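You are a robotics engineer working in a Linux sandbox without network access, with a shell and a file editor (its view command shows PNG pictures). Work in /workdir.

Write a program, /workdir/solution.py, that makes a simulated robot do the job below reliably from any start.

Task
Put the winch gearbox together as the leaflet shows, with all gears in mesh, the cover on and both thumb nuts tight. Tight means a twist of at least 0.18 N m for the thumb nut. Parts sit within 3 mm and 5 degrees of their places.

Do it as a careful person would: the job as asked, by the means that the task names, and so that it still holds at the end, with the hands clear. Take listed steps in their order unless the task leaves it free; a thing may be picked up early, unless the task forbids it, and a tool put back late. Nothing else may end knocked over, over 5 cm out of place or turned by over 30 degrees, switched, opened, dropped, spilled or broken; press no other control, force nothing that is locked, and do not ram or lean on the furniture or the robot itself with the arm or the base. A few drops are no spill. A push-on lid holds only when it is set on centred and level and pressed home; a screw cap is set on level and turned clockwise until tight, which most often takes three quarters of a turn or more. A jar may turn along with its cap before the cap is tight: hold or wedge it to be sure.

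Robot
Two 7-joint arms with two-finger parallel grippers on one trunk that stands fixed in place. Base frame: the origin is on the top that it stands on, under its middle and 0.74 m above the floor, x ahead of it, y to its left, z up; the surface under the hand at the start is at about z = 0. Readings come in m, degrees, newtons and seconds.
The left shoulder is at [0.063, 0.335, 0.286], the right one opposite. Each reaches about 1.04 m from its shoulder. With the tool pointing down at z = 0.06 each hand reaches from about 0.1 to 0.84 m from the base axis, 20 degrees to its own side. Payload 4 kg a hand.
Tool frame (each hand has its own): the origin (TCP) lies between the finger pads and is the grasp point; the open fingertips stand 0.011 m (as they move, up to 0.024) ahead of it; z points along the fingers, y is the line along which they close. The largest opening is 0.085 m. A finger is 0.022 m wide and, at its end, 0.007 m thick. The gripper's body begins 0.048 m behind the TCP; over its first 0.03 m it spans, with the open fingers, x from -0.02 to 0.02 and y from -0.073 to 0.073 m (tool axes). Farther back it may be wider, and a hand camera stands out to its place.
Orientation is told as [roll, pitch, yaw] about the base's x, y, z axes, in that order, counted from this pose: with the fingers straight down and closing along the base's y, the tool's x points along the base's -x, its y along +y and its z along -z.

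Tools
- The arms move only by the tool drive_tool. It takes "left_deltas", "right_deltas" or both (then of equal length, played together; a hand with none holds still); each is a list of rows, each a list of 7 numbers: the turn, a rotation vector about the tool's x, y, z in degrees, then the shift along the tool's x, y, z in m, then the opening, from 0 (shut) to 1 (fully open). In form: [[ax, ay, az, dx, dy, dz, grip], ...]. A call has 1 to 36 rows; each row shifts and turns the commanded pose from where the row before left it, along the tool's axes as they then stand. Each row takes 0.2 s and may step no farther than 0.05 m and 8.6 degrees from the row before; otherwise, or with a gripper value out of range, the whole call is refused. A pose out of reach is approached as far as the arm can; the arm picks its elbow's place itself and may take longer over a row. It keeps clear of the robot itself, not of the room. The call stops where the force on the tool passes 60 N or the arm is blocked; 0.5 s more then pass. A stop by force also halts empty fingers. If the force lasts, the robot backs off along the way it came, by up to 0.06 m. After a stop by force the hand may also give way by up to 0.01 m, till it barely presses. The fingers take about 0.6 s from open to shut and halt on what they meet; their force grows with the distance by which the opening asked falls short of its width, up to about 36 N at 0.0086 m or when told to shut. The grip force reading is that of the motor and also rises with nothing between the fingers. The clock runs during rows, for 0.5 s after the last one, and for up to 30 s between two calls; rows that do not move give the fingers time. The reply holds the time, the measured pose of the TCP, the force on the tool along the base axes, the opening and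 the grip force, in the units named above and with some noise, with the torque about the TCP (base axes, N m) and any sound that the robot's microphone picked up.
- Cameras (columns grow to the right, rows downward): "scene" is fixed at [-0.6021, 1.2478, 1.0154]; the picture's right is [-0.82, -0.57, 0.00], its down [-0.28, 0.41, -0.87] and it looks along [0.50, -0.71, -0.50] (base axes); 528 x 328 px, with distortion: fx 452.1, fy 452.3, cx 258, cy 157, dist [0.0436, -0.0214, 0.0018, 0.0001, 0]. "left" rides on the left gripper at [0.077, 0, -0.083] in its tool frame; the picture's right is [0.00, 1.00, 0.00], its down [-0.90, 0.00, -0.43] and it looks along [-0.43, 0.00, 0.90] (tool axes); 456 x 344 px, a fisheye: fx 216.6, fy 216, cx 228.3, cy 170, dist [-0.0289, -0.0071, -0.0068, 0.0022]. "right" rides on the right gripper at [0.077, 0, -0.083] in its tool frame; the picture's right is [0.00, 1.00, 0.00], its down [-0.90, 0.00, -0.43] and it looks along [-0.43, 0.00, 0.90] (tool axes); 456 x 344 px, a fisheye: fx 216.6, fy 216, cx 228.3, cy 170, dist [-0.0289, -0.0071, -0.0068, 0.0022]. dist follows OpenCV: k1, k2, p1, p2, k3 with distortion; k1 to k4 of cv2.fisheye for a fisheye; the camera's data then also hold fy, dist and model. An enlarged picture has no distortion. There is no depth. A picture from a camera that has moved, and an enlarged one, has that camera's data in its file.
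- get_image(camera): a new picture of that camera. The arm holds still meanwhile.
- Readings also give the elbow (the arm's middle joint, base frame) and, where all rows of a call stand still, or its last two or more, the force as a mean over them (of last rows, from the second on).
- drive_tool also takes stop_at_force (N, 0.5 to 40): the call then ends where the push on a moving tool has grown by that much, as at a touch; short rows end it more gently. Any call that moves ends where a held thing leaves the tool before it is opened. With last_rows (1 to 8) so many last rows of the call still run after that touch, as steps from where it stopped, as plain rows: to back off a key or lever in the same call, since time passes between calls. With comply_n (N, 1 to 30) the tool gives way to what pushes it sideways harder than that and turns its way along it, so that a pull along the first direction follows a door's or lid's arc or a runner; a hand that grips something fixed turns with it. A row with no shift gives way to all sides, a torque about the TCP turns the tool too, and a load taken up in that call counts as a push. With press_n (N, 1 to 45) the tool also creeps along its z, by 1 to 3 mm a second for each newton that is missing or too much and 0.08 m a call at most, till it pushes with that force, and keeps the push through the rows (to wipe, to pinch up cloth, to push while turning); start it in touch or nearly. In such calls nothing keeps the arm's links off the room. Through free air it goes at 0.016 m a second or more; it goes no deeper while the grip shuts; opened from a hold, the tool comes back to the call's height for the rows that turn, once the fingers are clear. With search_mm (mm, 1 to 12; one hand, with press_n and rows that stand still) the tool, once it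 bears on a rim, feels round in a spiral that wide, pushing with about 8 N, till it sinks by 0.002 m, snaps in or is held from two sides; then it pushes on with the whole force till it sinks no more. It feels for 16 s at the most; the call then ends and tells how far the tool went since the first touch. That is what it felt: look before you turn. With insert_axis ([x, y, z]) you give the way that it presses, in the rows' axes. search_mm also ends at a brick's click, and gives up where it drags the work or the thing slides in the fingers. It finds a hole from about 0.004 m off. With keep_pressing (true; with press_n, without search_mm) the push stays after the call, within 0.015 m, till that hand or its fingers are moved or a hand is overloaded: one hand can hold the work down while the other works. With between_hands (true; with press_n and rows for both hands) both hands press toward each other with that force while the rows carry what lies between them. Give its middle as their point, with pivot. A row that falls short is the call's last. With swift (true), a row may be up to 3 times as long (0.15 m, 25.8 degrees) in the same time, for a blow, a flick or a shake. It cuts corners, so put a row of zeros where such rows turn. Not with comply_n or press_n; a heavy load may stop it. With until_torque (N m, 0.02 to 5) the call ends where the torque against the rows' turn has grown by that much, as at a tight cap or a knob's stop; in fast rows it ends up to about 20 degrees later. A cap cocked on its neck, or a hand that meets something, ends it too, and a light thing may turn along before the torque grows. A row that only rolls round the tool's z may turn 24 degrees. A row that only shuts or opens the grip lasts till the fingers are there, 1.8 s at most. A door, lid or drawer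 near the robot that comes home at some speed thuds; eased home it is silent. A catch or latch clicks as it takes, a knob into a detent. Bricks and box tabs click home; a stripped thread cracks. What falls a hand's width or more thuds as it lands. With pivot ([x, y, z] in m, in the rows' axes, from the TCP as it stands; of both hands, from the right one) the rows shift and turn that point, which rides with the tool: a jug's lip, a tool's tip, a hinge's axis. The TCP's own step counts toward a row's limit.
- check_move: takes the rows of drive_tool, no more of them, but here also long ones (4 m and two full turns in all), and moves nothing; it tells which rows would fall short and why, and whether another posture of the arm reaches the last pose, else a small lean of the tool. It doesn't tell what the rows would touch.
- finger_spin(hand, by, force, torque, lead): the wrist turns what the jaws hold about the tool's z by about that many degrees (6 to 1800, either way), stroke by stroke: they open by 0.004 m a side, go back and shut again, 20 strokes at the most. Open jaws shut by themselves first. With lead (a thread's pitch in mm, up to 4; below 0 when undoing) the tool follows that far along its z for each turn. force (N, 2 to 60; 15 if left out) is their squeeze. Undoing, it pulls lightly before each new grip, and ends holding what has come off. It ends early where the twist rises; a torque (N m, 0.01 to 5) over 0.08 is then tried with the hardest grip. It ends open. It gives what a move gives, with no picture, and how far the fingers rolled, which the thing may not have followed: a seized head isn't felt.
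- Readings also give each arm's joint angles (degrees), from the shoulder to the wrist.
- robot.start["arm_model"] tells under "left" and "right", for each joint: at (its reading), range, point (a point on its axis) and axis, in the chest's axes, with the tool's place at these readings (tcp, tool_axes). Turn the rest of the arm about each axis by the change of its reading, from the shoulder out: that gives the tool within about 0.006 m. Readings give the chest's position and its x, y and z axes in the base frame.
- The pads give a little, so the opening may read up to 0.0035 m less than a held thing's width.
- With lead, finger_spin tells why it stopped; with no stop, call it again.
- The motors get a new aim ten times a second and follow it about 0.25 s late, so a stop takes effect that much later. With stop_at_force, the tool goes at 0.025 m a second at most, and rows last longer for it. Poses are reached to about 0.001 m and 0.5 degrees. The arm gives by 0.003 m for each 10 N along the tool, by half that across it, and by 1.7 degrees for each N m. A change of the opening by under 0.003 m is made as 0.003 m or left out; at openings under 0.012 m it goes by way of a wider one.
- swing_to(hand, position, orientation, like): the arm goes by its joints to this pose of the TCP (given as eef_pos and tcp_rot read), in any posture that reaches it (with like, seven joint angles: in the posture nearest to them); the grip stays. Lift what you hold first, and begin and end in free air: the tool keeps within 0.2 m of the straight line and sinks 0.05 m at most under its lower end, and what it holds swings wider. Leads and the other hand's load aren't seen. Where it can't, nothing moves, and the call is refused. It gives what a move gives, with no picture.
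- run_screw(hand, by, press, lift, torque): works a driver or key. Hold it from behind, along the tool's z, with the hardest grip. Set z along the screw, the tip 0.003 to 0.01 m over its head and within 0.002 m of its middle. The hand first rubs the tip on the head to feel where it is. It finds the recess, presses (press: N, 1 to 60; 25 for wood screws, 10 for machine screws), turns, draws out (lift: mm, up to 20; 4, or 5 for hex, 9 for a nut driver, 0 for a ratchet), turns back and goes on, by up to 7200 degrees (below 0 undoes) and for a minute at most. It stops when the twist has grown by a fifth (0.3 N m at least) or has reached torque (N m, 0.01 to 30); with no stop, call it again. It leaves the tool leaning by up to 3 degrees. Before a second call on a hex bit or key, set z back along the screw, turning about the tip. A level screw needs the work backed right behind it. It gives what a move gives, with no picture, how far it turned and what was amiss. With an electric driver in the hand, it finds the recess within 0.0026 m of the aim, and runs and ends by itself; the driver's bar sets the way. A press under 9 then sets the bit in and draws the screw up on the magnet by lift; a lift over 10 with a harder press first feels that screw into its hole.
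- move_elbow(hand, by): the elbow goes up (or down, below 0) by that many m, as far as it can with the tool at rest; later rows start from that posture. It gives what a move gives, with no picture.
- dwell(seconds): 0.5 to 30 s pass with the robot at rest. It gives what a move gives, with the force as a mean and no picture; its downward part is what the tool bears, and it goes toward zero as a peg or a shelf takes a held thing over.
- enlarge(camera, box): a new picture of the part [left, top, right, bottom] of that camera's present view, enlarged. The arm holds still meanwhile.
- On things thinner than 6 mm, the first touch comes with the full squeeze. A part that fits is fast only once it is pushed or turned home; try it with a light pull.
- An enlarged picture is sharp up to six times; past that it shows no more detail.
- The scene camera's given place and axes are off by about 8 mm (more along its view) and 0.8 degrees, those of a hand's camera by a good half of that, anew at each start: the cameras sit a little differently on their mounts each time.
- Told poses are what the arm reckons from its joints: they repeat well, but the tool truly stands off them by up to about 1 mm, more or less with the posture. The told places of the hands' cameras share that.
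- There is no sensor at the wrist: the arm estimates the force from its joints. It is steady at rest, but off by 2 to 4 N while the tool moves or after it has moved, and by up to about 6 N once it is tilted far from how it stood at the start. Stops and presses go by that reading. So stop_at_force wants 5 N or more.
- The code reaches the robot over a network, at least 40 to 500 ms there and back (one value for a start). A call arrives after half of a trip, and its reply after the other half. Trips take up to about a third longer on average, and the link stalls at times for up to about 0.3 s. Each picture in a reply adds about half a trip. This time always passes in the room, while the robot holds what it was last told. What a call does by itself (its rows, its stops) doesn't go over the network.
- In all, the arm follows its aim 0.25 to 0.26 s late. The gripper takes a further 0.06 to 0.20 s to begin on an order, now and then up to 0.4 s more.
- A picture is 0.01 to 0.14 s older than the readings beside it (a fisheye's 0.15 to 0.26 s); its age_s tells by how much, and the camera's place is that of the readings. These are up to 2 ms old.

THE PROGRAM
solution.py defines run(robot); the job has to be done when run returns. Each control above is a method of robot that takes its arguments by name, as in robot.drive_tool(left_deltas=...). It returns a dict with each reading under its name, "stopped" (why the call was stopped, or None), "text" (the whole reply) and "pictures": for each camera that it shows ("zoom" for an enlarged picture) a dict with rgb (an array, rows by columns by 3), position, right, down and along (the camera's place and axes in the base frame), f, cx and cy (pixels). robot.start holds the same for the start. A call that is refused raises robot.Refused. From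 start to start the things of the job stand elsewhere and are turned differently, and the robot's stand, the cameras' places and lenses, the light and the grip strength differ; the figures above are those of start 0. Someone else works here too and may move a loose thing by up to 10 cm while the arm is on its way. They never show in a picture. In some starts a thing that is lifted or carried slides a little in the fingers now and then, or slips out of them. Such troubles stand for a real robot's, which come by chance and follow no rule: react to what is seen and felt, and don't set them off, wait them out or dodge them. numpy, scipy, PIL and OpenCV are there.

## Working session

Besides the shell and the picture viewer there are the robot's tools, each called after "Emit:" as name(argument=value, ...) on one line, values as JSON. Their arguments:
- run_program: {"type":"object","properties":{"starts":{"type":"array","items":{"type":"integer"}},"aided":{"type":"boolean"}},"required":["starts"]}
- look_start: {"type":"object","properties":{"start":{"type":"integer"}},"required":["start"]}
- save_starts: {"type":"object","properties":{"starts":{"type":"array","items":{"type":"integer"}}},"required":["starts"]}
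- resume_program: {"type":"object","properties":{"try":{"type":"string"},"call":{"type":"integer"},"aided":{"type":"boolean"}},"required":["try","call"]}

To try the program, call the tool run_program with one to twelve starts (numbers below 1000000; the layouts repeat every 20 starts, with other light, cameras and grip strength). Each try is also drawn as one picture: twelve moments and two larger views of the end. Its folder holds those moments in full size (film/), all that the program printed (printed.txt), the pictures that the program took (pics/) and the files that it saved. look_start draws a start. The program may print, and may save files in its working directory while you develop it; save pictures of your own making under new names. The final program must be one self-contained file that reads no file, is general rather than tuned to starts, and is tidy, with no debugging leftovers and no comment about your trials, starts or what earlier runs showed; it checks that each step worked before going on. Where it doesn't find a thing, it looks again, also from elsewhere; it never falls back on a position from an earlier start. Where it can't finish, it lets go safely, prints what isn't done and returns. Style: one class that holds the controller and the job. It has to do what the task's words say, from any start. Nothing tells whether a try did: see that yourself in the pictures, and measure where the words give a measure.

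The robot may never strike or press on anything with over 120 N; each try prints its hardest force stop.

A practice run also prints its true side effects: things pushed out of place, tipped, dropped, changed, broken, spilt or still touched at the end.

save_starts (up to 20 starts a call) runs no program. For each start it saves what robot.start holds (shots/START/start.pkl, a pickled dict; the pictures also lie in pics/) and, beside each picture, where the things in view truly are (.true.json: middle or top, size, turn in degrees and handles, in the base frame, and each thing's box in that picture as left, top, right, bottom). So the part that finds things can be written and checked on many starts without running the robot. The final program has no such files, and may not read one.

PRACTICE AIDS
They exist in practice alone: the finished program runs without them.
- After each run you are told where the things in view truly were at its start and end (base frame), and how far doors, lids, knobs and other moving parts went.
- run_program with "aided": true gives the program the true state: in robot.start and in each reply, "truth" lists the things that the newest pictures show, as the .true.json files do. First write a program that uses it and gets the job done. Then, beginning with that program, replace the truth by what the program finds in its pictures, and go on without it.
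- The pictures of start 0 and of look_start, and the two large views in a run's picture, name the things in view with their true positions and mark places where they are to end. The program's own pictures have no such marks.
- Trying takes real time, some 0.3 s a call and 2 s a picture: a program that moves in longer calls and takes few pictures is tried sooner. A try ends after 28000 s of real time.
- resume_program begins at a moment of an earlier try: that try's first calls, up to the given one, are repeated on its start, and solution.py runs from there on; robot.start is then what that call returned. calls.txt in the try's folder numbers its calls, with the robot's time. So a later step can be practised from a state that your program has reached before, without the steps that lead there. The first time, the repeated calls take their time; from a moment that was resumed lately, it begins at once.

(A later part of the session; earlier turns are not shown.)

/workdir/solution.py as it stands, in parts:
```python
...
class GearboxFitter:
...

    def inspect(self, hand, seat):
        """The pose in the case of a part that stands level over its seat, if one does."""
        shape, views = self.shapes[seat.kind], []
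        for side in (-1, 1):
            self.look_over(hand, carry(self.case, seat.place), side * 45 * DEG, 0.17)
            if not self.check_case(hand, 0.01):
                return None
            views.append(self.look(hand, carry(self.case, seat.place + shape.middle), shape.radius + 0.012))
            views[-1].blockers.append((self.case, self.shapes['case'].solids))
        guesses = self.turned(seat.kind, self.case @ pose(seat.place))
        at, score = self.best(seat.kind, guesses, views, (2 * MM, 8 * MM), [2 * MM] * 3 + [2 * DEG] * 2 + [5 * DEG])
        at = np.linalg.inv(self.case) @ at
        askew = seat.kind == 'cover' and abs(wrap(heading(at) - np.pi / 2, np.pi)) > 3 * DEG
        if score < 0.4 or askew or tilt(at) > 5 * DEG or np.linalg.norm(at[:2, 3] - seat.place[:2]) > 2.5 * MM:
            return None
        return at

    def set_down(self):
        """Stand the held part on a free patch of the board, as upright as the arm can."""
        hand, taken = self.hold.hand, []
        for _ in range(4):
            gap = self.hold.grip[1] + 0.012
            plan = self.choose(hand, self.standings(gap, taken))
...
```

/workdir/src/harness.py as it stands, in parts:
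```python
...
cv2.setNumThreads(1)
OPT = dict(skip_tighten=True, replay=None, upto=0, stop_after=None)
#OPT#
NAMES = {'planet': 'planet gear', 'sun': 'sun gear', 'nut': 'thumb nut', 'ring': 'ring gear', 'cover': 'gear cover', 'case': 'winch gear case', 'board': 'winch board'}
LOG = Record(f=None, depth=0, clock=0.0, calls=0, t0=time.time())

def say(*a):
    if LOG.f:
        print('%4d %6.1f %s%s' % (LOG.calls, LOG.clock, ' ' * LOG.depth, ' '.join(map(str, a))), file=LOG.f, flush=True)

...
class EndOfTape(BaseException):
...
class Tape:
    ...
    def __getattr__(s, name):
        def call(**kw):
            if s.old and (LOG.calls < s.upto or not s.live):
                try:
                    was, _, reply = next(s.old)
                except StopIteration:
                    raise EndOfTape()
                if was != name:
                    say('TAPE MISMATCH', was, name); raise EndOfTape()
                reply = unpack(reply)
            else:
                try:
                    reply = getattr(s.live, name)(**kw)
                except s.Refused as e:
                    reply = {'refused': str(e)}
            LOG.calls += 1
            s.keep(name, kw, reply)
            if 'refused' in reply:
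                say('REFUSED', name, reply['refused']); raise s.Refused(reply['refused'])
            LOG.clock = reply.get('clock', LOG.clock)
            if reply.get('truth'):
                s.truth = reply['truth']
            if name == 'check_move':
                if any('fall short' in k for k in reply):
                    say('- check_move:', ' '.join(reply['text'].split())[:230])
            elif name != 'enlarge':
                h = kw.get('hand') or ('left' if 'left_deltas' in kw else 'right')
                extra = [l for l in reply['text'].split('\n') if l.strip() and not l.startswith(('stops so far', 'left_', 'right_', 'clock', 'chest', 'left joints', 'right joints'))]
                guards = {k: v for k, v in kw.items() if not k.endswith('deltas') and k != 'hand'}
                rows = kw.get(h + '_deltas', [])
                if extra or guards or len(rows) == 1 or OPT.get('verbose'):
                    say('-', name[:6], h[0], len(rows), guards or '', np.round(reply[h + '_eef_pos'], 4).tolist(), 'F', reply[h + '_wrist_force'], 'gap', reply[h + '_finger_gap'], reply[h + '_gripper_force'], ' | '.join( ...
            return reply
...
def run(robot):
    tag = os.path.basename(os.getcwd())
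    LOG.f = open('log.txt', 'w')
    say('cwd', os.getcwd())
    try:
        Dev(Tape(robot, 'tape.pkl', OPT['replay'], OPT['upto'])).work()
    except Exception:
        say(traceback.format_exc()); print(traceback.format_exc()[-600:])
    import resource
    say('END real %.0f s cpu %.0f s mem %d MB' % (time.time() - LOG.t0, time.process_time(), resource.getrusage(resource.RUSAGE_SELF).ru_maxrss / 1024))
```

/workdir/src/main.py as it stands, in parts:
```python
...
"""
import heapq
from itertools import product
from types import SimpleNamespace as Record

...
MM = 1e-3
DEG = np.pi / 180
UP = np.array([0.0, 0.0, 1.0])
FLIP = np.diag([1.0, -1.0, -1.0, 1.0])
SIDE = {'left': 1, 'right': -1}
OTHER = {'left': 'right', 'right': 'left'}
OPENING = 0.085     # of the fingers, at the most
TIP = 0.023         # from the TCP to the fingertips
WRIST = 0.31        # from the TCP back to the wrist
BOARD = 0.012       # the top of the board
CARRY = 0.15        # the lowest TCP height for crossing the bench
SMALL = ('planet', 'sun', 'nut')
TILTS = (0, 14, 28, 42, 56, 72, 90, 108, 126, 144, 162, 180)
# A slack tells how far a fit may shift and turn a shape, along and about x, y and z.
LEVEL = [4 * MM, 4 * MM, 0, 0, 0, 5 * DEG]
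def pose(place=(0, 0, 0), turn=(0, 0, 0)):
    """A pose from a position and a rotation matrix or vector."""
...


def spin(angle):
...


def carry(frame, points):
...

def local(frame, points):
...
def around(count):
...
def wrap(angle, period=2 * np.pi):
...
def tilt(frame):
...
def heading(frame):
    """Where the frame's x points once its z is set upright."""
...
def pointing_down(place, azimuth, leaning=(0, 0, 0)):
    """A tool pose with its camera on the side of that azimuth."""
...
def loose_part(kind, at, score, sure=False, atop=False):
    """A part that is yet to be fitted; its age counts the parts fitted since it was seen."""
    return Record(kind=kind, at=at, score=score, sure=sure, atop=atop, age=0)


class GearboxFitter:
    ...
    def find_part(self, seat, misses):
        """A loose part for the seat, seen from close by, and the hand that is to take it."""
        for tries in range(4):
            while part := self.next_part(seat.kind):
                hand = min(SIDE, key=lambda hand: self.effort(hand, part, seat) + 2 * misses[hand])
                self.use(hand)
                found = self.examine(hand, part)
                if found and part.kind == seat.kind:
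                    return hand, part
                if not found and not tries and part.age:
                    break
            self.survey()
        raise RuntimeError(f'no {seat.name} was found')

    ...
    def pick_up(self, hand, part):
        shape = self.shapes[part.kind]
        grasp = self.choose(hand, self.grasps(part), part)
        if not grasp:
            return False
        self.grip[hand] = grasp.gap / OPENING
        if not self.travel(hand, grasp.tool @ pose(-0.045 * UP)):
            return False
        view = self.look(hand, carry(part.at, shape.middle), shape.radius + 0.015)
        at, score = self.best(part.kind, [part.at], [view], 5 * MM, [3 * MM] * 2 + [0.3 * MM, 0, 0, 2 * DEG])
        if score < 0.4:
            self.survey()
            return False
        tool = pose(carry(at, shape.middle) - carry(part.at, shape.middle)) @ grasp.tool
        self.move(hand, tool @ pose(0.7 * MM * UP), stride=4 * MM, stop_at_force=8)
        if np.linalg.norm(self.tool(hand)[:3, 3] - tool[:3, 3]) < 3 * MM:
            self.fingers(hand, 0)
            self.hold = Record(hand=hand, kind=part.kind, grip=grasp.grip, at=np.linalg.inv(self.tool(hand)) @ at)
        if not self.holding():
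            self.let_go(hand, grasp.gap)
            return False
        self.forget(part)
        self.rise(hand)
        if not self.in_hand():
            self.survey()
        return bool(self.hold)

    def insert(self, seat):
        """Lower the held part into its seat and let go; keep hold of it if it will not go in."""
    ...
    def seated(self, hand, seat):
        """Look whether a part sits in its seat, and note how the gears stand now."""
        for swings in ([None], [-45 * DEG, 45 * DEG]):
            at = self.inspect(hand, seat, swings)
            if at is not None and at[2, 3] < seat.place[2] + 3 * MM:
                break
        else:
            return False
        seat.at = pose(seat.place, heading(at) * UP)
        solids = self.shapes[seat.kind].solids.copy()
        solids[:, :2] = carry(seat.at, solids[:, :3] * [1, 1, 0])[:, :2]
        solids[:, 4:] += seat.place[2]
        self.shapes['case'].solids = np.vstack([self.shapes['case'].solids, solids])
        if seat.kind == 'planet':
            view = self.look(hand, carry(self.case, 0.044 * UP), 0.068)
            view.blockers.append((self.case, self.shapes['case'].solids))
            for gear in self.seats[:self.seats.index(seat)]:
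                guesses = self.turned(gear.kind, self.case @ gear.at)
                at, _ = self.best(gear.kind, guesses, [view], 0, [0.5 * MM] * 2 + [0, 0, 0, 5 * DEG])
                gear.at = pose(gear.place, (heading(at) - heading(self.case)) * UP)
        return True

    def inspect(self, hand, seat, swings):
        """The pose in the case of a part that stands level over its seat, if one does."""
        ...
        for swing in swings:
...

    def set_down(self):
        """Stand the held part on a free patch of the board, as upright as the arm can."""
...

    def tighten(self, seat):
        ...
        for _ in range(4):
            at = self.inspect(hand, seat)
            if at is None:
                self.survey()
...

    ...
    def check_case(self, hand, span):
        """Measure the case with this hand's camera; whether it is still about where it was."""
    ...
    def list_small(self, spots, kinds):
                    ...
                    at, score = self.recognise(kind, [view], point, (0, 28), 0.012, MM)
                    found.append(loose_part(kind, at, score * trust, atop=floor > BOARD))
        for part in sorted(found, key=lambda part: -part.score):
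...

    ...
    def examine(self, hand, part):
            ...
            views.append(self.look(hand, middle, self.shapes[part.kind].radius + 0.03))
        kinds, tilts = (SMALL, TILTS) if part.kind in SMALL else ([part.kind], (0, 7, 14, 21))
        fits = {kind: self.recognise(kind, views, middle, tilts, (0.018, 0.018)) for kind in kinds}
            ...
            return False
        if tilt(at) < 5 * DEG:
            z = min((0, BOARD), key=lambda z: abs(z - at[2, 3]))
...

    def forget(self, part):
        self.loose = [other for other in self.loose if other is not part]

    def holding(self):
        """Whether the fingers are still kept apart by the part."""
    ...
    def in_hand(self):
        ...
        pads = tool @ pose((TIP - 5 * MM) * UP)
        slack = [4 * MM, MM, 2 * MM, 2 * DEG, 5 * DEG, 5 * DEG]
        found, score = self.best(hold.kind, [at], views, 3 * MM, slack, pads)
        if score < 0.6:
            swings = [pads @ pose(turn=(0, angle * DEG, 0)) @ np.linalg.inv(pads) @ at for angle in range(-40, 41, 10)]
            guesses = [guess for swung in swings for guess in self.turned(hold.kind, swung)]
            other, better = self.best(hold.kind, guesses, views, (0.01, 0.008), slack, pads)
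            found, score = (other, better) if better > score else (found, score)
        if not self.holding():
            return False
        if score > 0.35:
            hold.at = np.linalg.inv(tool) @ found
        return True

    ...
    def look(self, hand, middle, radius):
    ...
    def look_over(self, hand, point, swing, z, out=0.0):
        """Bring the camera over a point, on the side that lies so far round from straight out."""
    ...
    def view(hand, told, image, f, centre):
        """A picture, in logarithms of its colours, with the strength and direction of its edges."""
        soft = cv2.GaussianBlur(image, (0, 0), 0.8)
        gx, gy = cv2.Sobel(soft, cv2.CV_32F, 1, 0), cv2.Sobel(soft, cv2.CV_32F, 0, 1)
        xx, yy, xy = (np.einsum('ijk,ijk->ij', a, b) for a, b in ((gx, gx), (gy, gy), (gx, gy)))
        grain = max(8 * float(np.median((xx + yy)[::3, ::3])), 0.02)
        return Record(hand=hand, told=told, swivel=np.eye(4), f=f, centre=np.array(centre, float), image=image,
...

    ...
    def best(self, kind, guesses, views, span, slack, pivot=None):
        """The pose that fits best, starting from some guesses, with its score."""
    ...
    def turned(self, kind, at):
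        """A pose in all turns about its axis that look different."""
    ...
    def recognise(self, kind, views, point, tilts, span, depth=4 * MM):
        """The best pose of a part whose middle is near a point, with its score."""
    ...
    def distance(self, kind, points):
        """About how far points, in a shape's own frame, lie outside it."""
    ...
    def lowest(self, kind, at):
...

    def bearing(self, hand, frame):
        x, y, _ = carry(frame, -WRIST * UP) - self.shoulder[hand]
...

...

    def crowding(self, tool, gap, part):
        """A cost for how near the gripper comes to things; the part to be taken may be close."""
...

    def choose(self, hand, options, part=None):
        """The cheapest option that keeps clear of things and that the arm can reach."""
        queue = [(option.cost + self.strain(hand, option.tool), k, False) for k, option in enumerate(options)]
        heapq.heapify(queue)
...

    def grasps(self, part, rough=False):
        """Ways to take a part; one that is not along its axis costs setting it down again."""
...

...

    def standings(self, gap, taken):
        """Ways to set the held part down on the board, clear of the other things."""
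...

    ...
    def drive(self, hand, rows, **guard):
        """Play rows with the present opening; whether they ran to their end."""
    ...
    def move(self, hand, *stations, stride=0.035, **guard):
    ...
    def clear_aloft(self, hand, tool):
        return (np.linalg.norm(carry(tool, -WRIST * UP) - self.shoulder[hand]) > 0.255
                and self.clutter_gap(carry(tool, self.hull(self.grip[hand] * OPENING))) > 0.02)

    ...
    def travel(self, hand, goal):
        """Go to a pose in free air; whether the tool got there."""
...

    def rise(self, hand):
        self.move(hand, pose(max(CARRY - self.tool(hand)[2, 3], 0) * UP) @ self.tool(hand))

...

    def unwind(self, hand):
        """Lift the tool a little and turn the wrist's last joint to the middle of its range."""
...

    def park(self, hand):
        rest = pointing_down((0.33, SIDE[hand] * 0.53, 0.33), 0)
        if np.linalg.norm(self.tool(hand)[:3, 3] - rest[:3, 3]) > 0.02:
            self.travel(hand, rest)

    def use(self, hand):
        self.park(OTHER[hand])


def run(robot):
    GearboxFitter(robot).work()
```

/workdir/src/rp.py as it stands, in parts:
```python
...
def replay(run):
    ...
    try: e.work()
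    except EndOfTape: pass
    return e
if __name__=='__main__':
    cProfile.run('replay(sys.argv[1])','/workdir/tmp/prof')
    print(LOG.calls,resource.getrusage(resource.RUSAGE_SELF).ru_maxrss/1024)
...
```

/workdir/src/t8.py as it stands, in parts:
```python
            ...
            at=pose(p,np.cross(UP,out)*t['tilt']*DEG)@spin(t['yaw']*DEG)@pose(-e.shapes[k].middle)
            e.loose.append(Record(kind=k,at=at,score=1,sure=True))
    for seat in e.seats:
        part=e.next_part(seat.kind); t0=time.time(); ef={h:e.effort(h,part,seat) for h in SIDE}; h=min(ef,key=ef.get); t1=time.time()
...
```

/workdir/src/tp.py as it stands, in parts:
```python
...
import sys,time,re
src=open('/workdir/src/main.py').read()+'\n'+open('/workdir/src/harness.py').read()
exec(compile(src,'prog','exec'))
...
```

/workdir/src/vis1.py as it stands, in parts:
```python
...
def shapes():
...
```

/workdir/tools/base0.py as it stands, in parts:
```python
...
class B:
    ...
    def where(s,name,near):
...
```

```bash
cd /workdir/src; cat > ed.py <<'E'
s=open('/workdir/src/main.py').read()
def rep(a,b,n=1):
    global s
    assert s.count(a)==n,(s.count(a),a)
    s=s.replace(a,b)
def block(start,end,new):
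    global s
    assert s.count(start)==1,(s.count(start),start)
    i=s.index(start); j=s.index(end,i)
    s=s[:i]+new+s[j:]
def done():
    compile(s,'main','exec'); open('/workdir/src/main.py','w').write(s)
E
python3 - <<'E'
import sys; sys.path.insert(0,'/workdir/src')
from ed import *
rep("if not found and not tries and part.age:","if not found and not tries and part.score > 0.45:")
rep('''    """A part that is yet to be fitted; its age counts the parts fitted since it was seen."""
    return Record(kind=kind, at=at, score=score, sure=sure, atop=atop, age=0)''','''    """A part that is yet to be fitted: sure once seen from close by, atop if it lies on another."""
    return Record(kind=kind, at=at, score=score, sure=sure, atop=atop)''')
rep("found.append(loose_part(kind, at, score * trust, atop=floor > BOARD))","found.append(loose_part(kind, at, score * (0.8 if brass else trust), atop=floor > BOARD))")
rep("import heapq\n","import heapq\nfrom contextlib import suppress\n")
block("        kinds, tilts = (SMALL, TILTS) if","        if tilt(at) < 5 * DEG:",'''        kind = part.kind
        at, score = self.recognise(kind, views, middle, TILTS[:3] if kind in SMALL else (0, 7, 14, 21), (0.018, 0.018))
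        if score < 0.72:
            for other in SMALL if kind in SMALL else [kind]:
                found, better = self.recognise(other, views, middle, TILTS, (0.018, 0.018))
                if better > score and self.plausible(other, found):
                    kind, at, score = other, found, better
        if score < (0.55 if kind == 'nut' else 0.45) or not self.plausible(kind, at):
            self.forget(part)
            return False
''')
rep('''    def forget(self, part):''','''    def plausible(self, kind, at):
        """Whether a loose part can lie like that: on the bench or on the work, and not in a taken seat."""
        bottom, place = self.lowest(kind, at), at[:3, 3] * [1, 1, 0]
        over_board = self.distance('board', local(self.board, [place]))[0] < 0
        taken = any(np.linalg.norm(carry(self.case, seat.place) - at[:3, 3]) < 6 * MM
                    for seat in self.seats if seat.at is not None)
        return -5 * MM < bottom < (0.11 if over_board else BOARD + 5 * MM) and not taken

    def forget(self, part):''')
block("        slack = [4 * MM, MM, 2 * MM, 2 * DEG, 5 * DEG, 5 * DEG]","        if not self.holding():\n            return False\n        if score > 0.35",'''        slack = [4 * MM, MM, 2 * MM, 2 * DEG, 5 * DEG, 5 * DEG]

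        def swung(about, angles):
            return [pads @ pose(turn=np.multiply(about, angle * DEG)) @ np.linalg.inv(pads) @ at for angle in angles]

        sags = swung((1, 0, 0), (-8, -4, 0, 4, 8) if hold.kind == 'ring' else [0])
        found, score = self.best(hold.kind, sags, views, 3 * MM, slack, pads)
        if score < 0.5:
            guesses = [guess for one in swung((0, 1, 0), range(-40, 41, 10)) for guess in self.turned(hold.kind, one)]
            other, better = self.best(hold.kind, guesses, views, (0.01, 0.008), slack, pads)
            found, score = (other, better) if better > score else (found, score)
''')
# view: less memory
block("        soft = cv2.GaussianBlur(image, (0, 0), 0.8)","        grain = max(",'''        xx = yy = xy = 0
        for channel in cv2.split(image):
            soft = cv2.GaussianBlur(channel, (0, 0), 0.8)
            gx, gy = cv2.Sobel(soft, cv2.CV_32F, 1, 0), cv2.Sobel(soft, cv2.CV_32F, 0, 1)
            xx, yy, xy = xx + gx * gx, yy + gy * gy, xy + gx * gy
''')
# planning
block("    def bearing(self, hand, frame):","    def crowding(",'''    def arm(self, hand, tools):
        """The way from the shoulder to the wrist."""
        return tools[..., :3, 3] - WRIST * tools[..., :3, 2] - self.shoulder[hand]

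    def bearing(self, hand, tools):
        x, y, _ = self.arm(hand, tools).T
        return np.arctan2(y, x)

    def wind(self, hand, tools):
        """How far the wrist is turned from having its camera point away from the shoulder."""
        return wrap(heading(tools @ FLIP) - self.bearing(hand, tools))

    def strain(self, hand, tools):
        """How awkward poses are for an arm; infinite where they are plainly out of reach."""
        arm, wind, leaning = self.arm(hand, tools), np.abs(self.wind(hand, tools)), tilt(tools @ FLIP)
        reach, mast, other = (np.linalg.norm(way, axis=-1) for way in (
            arm, (arm + self.shoulder[hand])[..., :2], self.arm(OTHER[hand], tools)[..., :2]))
        squeeze = np.minimum(mast - 0.15, other - 0.2)
        cost = ((wind / (110 * DEG)) ** 2 + (leaning / (35 * DEG)) ** 2 + np.maximum(0.28 - reach, 0) / 0.03
                + np.maximum(reach - 0.5, 0) / 0.2 + np.maximum(0.04 - squeeze, 0) / 0.04)
        within = (reach > 0.255) & (reach < 0.71) & (squeeze > 0) & (wind < 165 * DEG) & (leaning < 51 * DEG)
        return np.where(within, cost, np.inf)

    def costs(self, hand, options):
        tools = np.reshape([option.tool for option in options], (-1, 4, 4))
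        return self.strain(hand, tools) + [option.cost for option in options]

''')
rep("queue = [(option.cost + self.strain(hand, option.tool), k, False) for k, option in enumerate(options)]","queue = [(cost, k, False) for k, cost in enumerate(self.costs(hand, options))]")
block("    def grasps(self, part, rough=False):","    def standings(",'''    def grasps(self, part):
        """Ways to take a part; one that is not along its axis costs setting it down again."""
        shape, options, azimuths = self.shapes[part.kind], [], around(36)
        turns = part.at @ np.array([spin(azimuth) for azimuth in azimuths])
        ears = 3 * np.cos(azimuths) ** 2 * (part.kind == 'cover')
        for grip, angle in product(shape.grips, np.arange(-14, 15) * 10 * DEG):
            offset, width, low, high = grip
            turn = pose((0, offset, (low + high) / 2), (0, angle, 0)) @ FLIP
            possible = tilt(turns @ turn @ FLIP) < 51 * DEG
            square = width == shape.grips[0][1] and abs(angle) < 11 * DEG
            cost = abs(angle) / (10 * DEG) if square else 4 + 2 * (angle / (60 * DEG)) ** 2 + (angle > 35 * DEG)
            contact = np.outer(np.linspace(-0.5, 0.5, 9) * (high - low), turn[2, :3])
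            shifts = product(np.array([0] if square else [0, -4, 4, -8, 8]) * MM,
                             (high - low) / 2 - np.array([2.5, 4, 0.5]) * MM)
            for k, (aside, depth) in enumerate(shifts if possible.any() else ()):
                x, _, z = (contact - [aside, 0, depth]).T
                slight = max(0.65 - ((np.abs(x) < 9.5 * MM) & (z < -0.5 * MM)).mean(), 0)
                tools = turns[possible] @ turn @ pose((aside, 0, depth - TIP))
                options += [Record(cost=cost + 0.1 * k + 4 * slight + extra, grip=grip, gap=width + 0.015, tool=tool)
                            for tool, extra in zip(tools, ears[possible])]
        return options

    def effort(self, hand, part, seat):
        """Roughly how hard it is for this arm to take a part and bring it to its seat."""
        over = pointing_down(carry(self.case, seat.place) + 0.04 * UP, 0)
        take = self.costs(hand, self.grasps(part)).min(initial=20)
        return take + min(self.strain(hand, over), 3) - 2 * SIDE[hand] * part.at[1, 3]

''')
rep("""        return (np.linalg.norm(carry(tool, -WRIST * UP) - self.shoulder[hand]) > 0.255""","""        return (np.linalg.norm(self.arm(hand, tool)) > 0.255""")
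block("    def rise(self, hand):","    def unwind(",'''    def rise(self, hand, back=0.0):
        """Go up to the carrying height, first drawing the fingers back by so much."""
        clear = self.tool(hand) @ pose(-back * UP)
        self.move(hand, clear, pose(max(CARRY - clear[2, 3], 0) * UP) @ clear, stride=0.012)

    def fingers(self, hand, gap):
        self.grip[hand] = min(gap / OPENING, 1.0)
        self.drive(hand, [[0] * 6])

    def let_go(self, hand, gap):
        self.fingers(hand, gap)
        self.hold = None
        self.rise(hand, 0.022)

''')
block("    def park(self, hand):","def run(robot)",'''    def park(self, hand):
        """Bring an arm to its side of the bench, and there into its plain posture."""
        rest = pointing_down((0.33, SIDE[hand] * 0.53, 0.33), 0)
        if np.linalg.norm(self.tool(hand)[:3, 3] - rest[:3, 3]) > 0.02:
            self.travel(hand, rest)
        if np.abs(np.subtract(self.now[hand + '_joint angles'], POSTURE)).max() > 35:
            with suppress(self.robot.Refused):
                self.now = self.robot.swing_to(hand=hand, position=rest[:3, 3].tolist(),
                                               orientation=[0, 0, 180], like=POSTURE)

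    def use(self, hand):
        """Clear the bench for one arm, and untwist that arm if it has wound itself up."""
        self.park(OTHER[hand])
        if not self.hold and abs(self.now[hand + '_joint angles'][2]) > 80:
            self.park(hand)


''')
rep("SMALL = (","POSTURE = [-13, 4, 25, 98, 0, 78, 38]   # the joint angles of a parked arm\nSMALL = (")
rep("at = self.inspect(hand, seat)\n","at = self.inspect(hand, seat, [None] if tight else BOTH_SIDES)\n")
rep("for swings in ([None], [-45 * DEG, 45 * DEG]):","for swings in ([None], BOTH_SIDES):")
rep("# A slack tells","BOTH_SIDES = (-45 * DEG, 45 * DEG)\n# A slack tells")
done()
E
grep -n "def tighten" -A 45 main.py
```

```text
462:    def tighten(self, seat):
463-        """Spin a thumb nut down its stud, stroke by stroke, until it is tight on the cover."""
464-        place = carry(self.case, seat.place)
465-        hand = min(SIDE, key=lambda hand: abs(np.linalg.norm(place[:2] - self.shoulder[hand][:2]) - 0.43))
466-        _, width, low, _ = self.shapes['nut'].grips[0]
467-        wide, shut, tight = width + 9 * MM, width - 3 * MM, False
468-        self.use(hand)
469-        for _ in range(4):
470-            at = self.inspect(hand, seat, [None] if tight else BOTH_SIDES)
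471-            if at is None:
472-                self.survey()
473-                continue
474-            if tight and at[2, 3] < seat.place[2] - 4 * MM:
475-                return
476-            place = carry(self.case, at[:3, 3]) + (low + 2.5 * MM + TIP) * UP
477-            start = pointing_down(place, self.bearing(hand, pose(place)) + 120 * DEG)
478-            self.fingers(hand, wide)
479-            self.travel(hand, pose(0.02 * UP) @ start)
480-            self.move(hand, start, stride=2 * MM, stop_at_force=8)
481-            if self.tool(hand)[2, 3] - place[2] < 3 * MM:
482-                tight = self.run_nut(hand, start, wide, shut)
483-            self.let_go(hand, wide)
484-        raise RuntimeError(f'the {seat.name} did not come tight')
485-
486-    def run_nut(self, hand, start, wide, shut):
487-        """Turn the nut between the fingers clockwise; whether it then bore the full twist."""
488-        lead, rows, floor = 1 * MM, 10, carry(self.case, 0.063 * UP)[2] + 6 * MM + TIP
489-        for _ in range(13):
490-            self.fingers(hand, shut)
491-            sink = min(lead * 24 / 360, max(start[2, 3] - floor, 0) / rows)
492-            self.drive(hand, [[0, 0, 24, 0, 0, sink]] * rows, until_torque=0.25)
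493-            stop = self.now['stopped'] or ''
494-            turned = (heading(start @ FLIP) - heading(self.tool(hand) @ FLIP) + 0.5) % (2 * np.pi) - 0.5
495-            self.grip[hand] = wide / OPENING
496-            self.drive(hand, [[0] * 6] + [[0, 0, -turned / DEG / rows, 0, 0, 0]] * rows)
497-            start = pose(-sink * rows * UP) @ start
498-            self.move(hand, start)
499-            if 'torque' in stop:
500-                break
501-        for _ in range(3):
502-            self.now = self.robot.finger_spin(hand=hand, by=60, lead=lead / MM, torque=0.3)
503-            if 'rose to the torque' in (self.now['stopped'] or ''):
504-                return True
505-        return False
506-
507-    def clear_hands(self):
```

```bash
cd /workdir/src; python3 - <<'E'
import sys; sys.path.insert(0,'/workdir/src')
from ed import *
rep("at = self.inspect(hand, seat, [None] if tight else BOTH_SIDES)\n","at = self.inspect(hand, seat)\n")
rep("BOTH_SIDES = (-45 * DEG, 45 * DEG)\n","")
block("        for swings in ([None], BOTH_SIDES):","        seat.at = pose(seat.place",'''        at = self.inspect(hand, seat)
        if at is None:
            return False
''')
block("    def inspect(self, hand, seat, swings):","    def set_down(",'''    def inspect(self, hand, seat):
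        """The pose in the case of a part that sits in its seat, seen from up to three sides."""
        shape, views = self.shapes[seat.kind], []
        for swing in (None, -45 * DEG, 45 * DEG):
            place = carry(self.case, seat.place)
            if swing or np.linalg.norm(self.tool(hand)[:3, 3] - place) > 0.15:
                self.look_over(hand, place, swing or 0, 0.17)
            if not self.check_case(hand, 0.01):
                continue
            views.append(self.look(hand, carry(self.case, seat.place + shape.middle), shape.radius + 0.012))
            views[-1].blockers.append((self.case, self.shapes['case'].solids))
            guesses = self.turned(seat.kind, self.case @ pose(seat.place))
            at, score = self.best(seat.kind, guesses, views, (2 * MM, 8 * MM), [2 * MM] * 3 + [2 * DEG] * 2 + [5 * DEG])
            at = np.linalg.inv(self.case) @ at
            off = at[:3, 3] - seat.place
            askew = seat.kind == 'cover' and abs(wrap(heading(at) - np.pi / 2, np.pi)) > 3 * DEG
            placed = np.linalg.norm(off[:2]) < 2.5 * MM and off[2] < 3 * MM and tilt(at) < 5 * DEG and not askew
            if placed and score > 0.55 - 0.05 * len(views):
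                return at
        return None

''')
rep("""            self.fingers(hand, wide)
            self.travel(hand, pose(0.02 * UP) @ start)
""","""            self.grip[hand] = wide / OPENING
            self.travel(hand, pose(0.02 * UP) @ start)
""")
rep("""            self.move(hand, start)
            if 'torque' in stop:""","""            if np.linalg.norm((self.tool(hand) - start)[:3, 3]) > 0.7 * MM:
                self.move(hand, start)
            if 'torque' in stop:""")
done()
h=open('harness.py').read()
h=h.replace("print('%4d %6.1f %s%s' % (LOG.calls, LOG.clock,","print('%4d %6.1f %4d %s%s' % (LOG.calls, LOG.clock, time.time() - LOG.t0,")
h=h.replace("            if s.old and (LOG.calls < s.upto","            if s.live and time.time() - LOG.t0 > OPT['limit']:\n                raise EndOfTape()\n            LOG.real[name] = LOG.real.get(name, 0) - time.time()\n            if s.old and (LOG.calls < s.upto")
h=h.replace("            LOG.calls += 1\n","            LOG.calls += 1; LOG.real[name] += time.time()\n")
h=h.replace("t0=time.time())","t0=time.time(), real={})").replace("stop_after=None)","stop_after=None, limit=7000)")
h=h.replace("    except Exception:\n        say(traceback","    except EndOfTape:\n        say('TIME LIMIT'); print('dev time limit')\n    except Exception:\n        say(traceback")
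h=h.replace("ru_maxrss / 1024))","ru_maxrss / 1024), {k: int(v) for k, v in LOG.real.items()})")
h=h.replace("if extra or guards or len(rows) == 1 or","if extra or guards or (len(rows) == 1 and kw[h + '_deltas'][0][6] < 0.1) or")
h=h.replace("' | '.join(extra)[:300])","' | '.join(extra)[:300], np.round(reply[h + '_joint angles']).astype(int) if name == 'swing_to' else '')")
open('harness.py','w').write(h)
E
sed -i 's/for seat in e.seats:/for seat in e.seats:/; s/e.loose.append(Record(kind=k,at=at,score=1,sure=True))/e.loose.append(loose_part(k,at,1,True))/' t8.py; time python3 t8.py 9 18 0 | cut -c1-190; cat t6.py
```

```text
9 planet (0.16 0.11) t20 r eff 5.3/2.6 cost 1.0+1.3+0.0 lean 10 tau 9 wind -72 w22 | put 0.1+0.9 az 40 0.2 0.1 0.0s
9 cover  (0.24 -0.43) t0 r eff 8.0/1.2 cost 1.2+0.9+0.0 lean 10 tau 9 wind -39 w44 | put 0.1+0.0 az 0 0.1 0.1 0.0s
9 nut    (0.13 -0.23) t0 r eff 5.6/4.9 cost 4.5+0.7+0.0 lean 29 tau 29 wind 3 w27 | down 1.6+0.7+1.7 (0.38 -0.31) lean 29 rest 0 drop 0.7 0.1 0.1 1.4s
9 nut    (0.15 -0.28) t0 r eff 6.9/5.0 cost 4.5+1.3+0.0 lean 30 tau 29 wind -12 w27 | down 1.4+0.7+1.7 (0.38 -0.31) lean 29 rest 0 drop 0.7 0.1 0.1 1.4s
18 planet (0.22 0.18) t26 r eff 5.0/3.8 cost 1.0+2.4+0.0 lean 20 tau 9 wind 59 w22 | put 0.8+0.9 az 100 0.2 0.1 0.0s
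18 planet (0.11 0.06) t17 r eff 5.9/5.9 cost 4.5+0.6+0.0 lean 13 tau 29 wind -71 w40 | down 2.6+0.8+1.7 (0.19 0.01) lean 29 rest 0 drop 4.3 0.2 0.1 0.5s
18 sun    (0.14 -0.27) t0 r eff 6.6/5.2 cost 5.0+1.3+0.0 lean 29 tau 29 wind 7 w18 | down 1.1+0.7+0.0 (0.19 -0.03) lean 29 rest 0 drop 0.0 0.1 0.1 0.2s
18 cover  (0.28 -0.43) t0 r eff 10.3/0.3 cost 1.1+0.1+0.0 lean 10 tau 10 wind 14 w44 | put 0.1+0.0 az 10 0.1 0.0 0.0s
18 nut    (0.09 -0.16) t179 r eff 16.8/15.3 cost 15.8+2.3+0.0 lean 40 tau 140 wind 42 w27 | down 14.9+1.1+1.5 (0.19 0.03) lean 30 rest 109 drop 0.0 0.0 0.4 0.3s
18 nut    (0.09 -0.43) t0 r eff 10.7/4.9 cost 4.5+1.2+0.1 lean 30 tau 30 wind -4 w27 | down 1.5+0.7+1.7 (0.31 -0.53) lean 29 rest 0 drop 0.7 0.1 0.0 0.7s
0 planet (0.22 0.21) t0 l eff 1.2/1.7 cost 1.0+0.3+0.0 lean 10 tau 9 wind 0 w22 | put 0.9+0.9 az 40 0.2 0.1 0.1s
0 nut    (0.15 -0.28) t0 r eff 6.0/5.2 cost 4.5+1.3+0.0 lean 29 tau 29 wind -11 w27 | down 1.3+0.7+1.7 (0.36 -0.25) lean 29 rest 0 drop 0.7 0.1 0.0 0.9s
0 nut    (0.17 0.00) t54 r eff 7.7/7.2 cost 5.4+2.0+0.8 lean 16 tau 49 wind 111 w27 | down 3.1+0.8+1.1 (0.23 0.10) lean 30 rest 19 drop 0.0 0.1 0.2 0.4s
from off import *
M=pickle.load(open('/workdir/data/mounts.pkl','rb'))
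ims=[]
for n in map(int,sys.argv[1:]):
    L=load(n); e=fresh(); t=time.time()
    V=[e.mosaic(h,[l['pic'] for l in L if l['tag']=='tile' and l['hand']==h],y) for h,y in(('left',.2),('right',-.32))]
    t1=time.time(); ok=1; t2=time.time()
    T=LAY[n-20]; c=[t for t in T if t['name']=='winch gear case'][0]['centre']
    0 and print(n,'case',ok,np.round((e.case[:2,3]-c[:2])/MM),round(heading(e.case)/DEG),round(max(e.score('case',e.case,[v]) for v in V),2),end=' ')
    e.mount={h:M[n,h] for h in SIDE}; e.case=pose((*c[:2],BOARD)); ok=e.find_board(V); t3=time.time()
    0 and print('board',ok,np.round((e.board[:2,3]-c[:2])/MM+[30,0],1),round(heading(e.board)/DEG,1),round(e.score('board',e.board,V),2),end=' ')
    e.take_stock(V); print(n,'%.1fs'%(time.time()-t3),end='')
    out=[]; left=[t for t in T if KIND.get(t['name']) in SMALL+('ring','cover')]
    for p in e.loose:
        m=carry(p.at,e.shapes[p.kind].middle); tr=min(T,key=lambda t:np.linalg.norm(m-t['centre'])); d=np.linalg.norm(m-tr['centre'])
        if d<0.02 and tr in left: left.remove(tr); (d>0.007 or p.score<0.5 or KIND[tr['name']]!=p.kind) and out.append('%s%s %.2f %dmm%s'%(p.kind,'' if KIND[tr['name']]==p.kind else '!WRONG',p.score,d/MM,' t%d/%d'%(tilt(p.at)/DEG,tr['tilt']) if tr['tilt'] else ''))
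        else: out.append('J%.2f'%p.score+('(%.2f %.2f)'%tuple(m[:2]) if p.score>.33 else ''))
    print('    ',', '.join(out),'MISSED' if left else '',[(t['name'],t['centre'],t['tilt']) for t in left] or '')
    if len(ims)<6:
        ims+=[overlay(e,v,[(p.kind,p.at) for p in e.loose]+[('case',e.case),('board',e.board)],0.42) for v in V]
        ims.append(cv2.cvtColor(np.uint8(np.clip(128+e.room*3000,0,255)*((e.room>0)*.5+.5))[::-1,::-1],cv2.COLOR_GRAY2BGR))
sheet(ims,3)
real	0m14.271s
user	0m13.401s
sys	0m0.249s
```

```bash
cd /workdir; ls; ls runs | tail -5; wc -l src/main.py src/harness.py; cat src/mk.sh; free -m
```

```text
data
pics
runs
shots
solution.py
src
start0
tmp
tools
017_start21
017_start22
017_start29
018_start21
018_start29
 1250 src/main.py
  167 src/harness.py
 1417 total
#!/bin/bash
# usage: mk.sh "OPT.update(...)"
cd /workdir/src
{ echo "import os; os.environ['OPENBLAS_NUM_THREADS']='1'"; cat main.py; echo; echo; sed "s|^#OPT#|${1:-pass}|" harness.py; } > /workdir/solution.py
python3 -c "import ast;ast.parse(open('/workdir/solution.py').read())" && echo built
               total        used        free      shared  buff/cache   available
Mem:            3984         323        3576          13         304        3661
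Swap:              0           0           0
```

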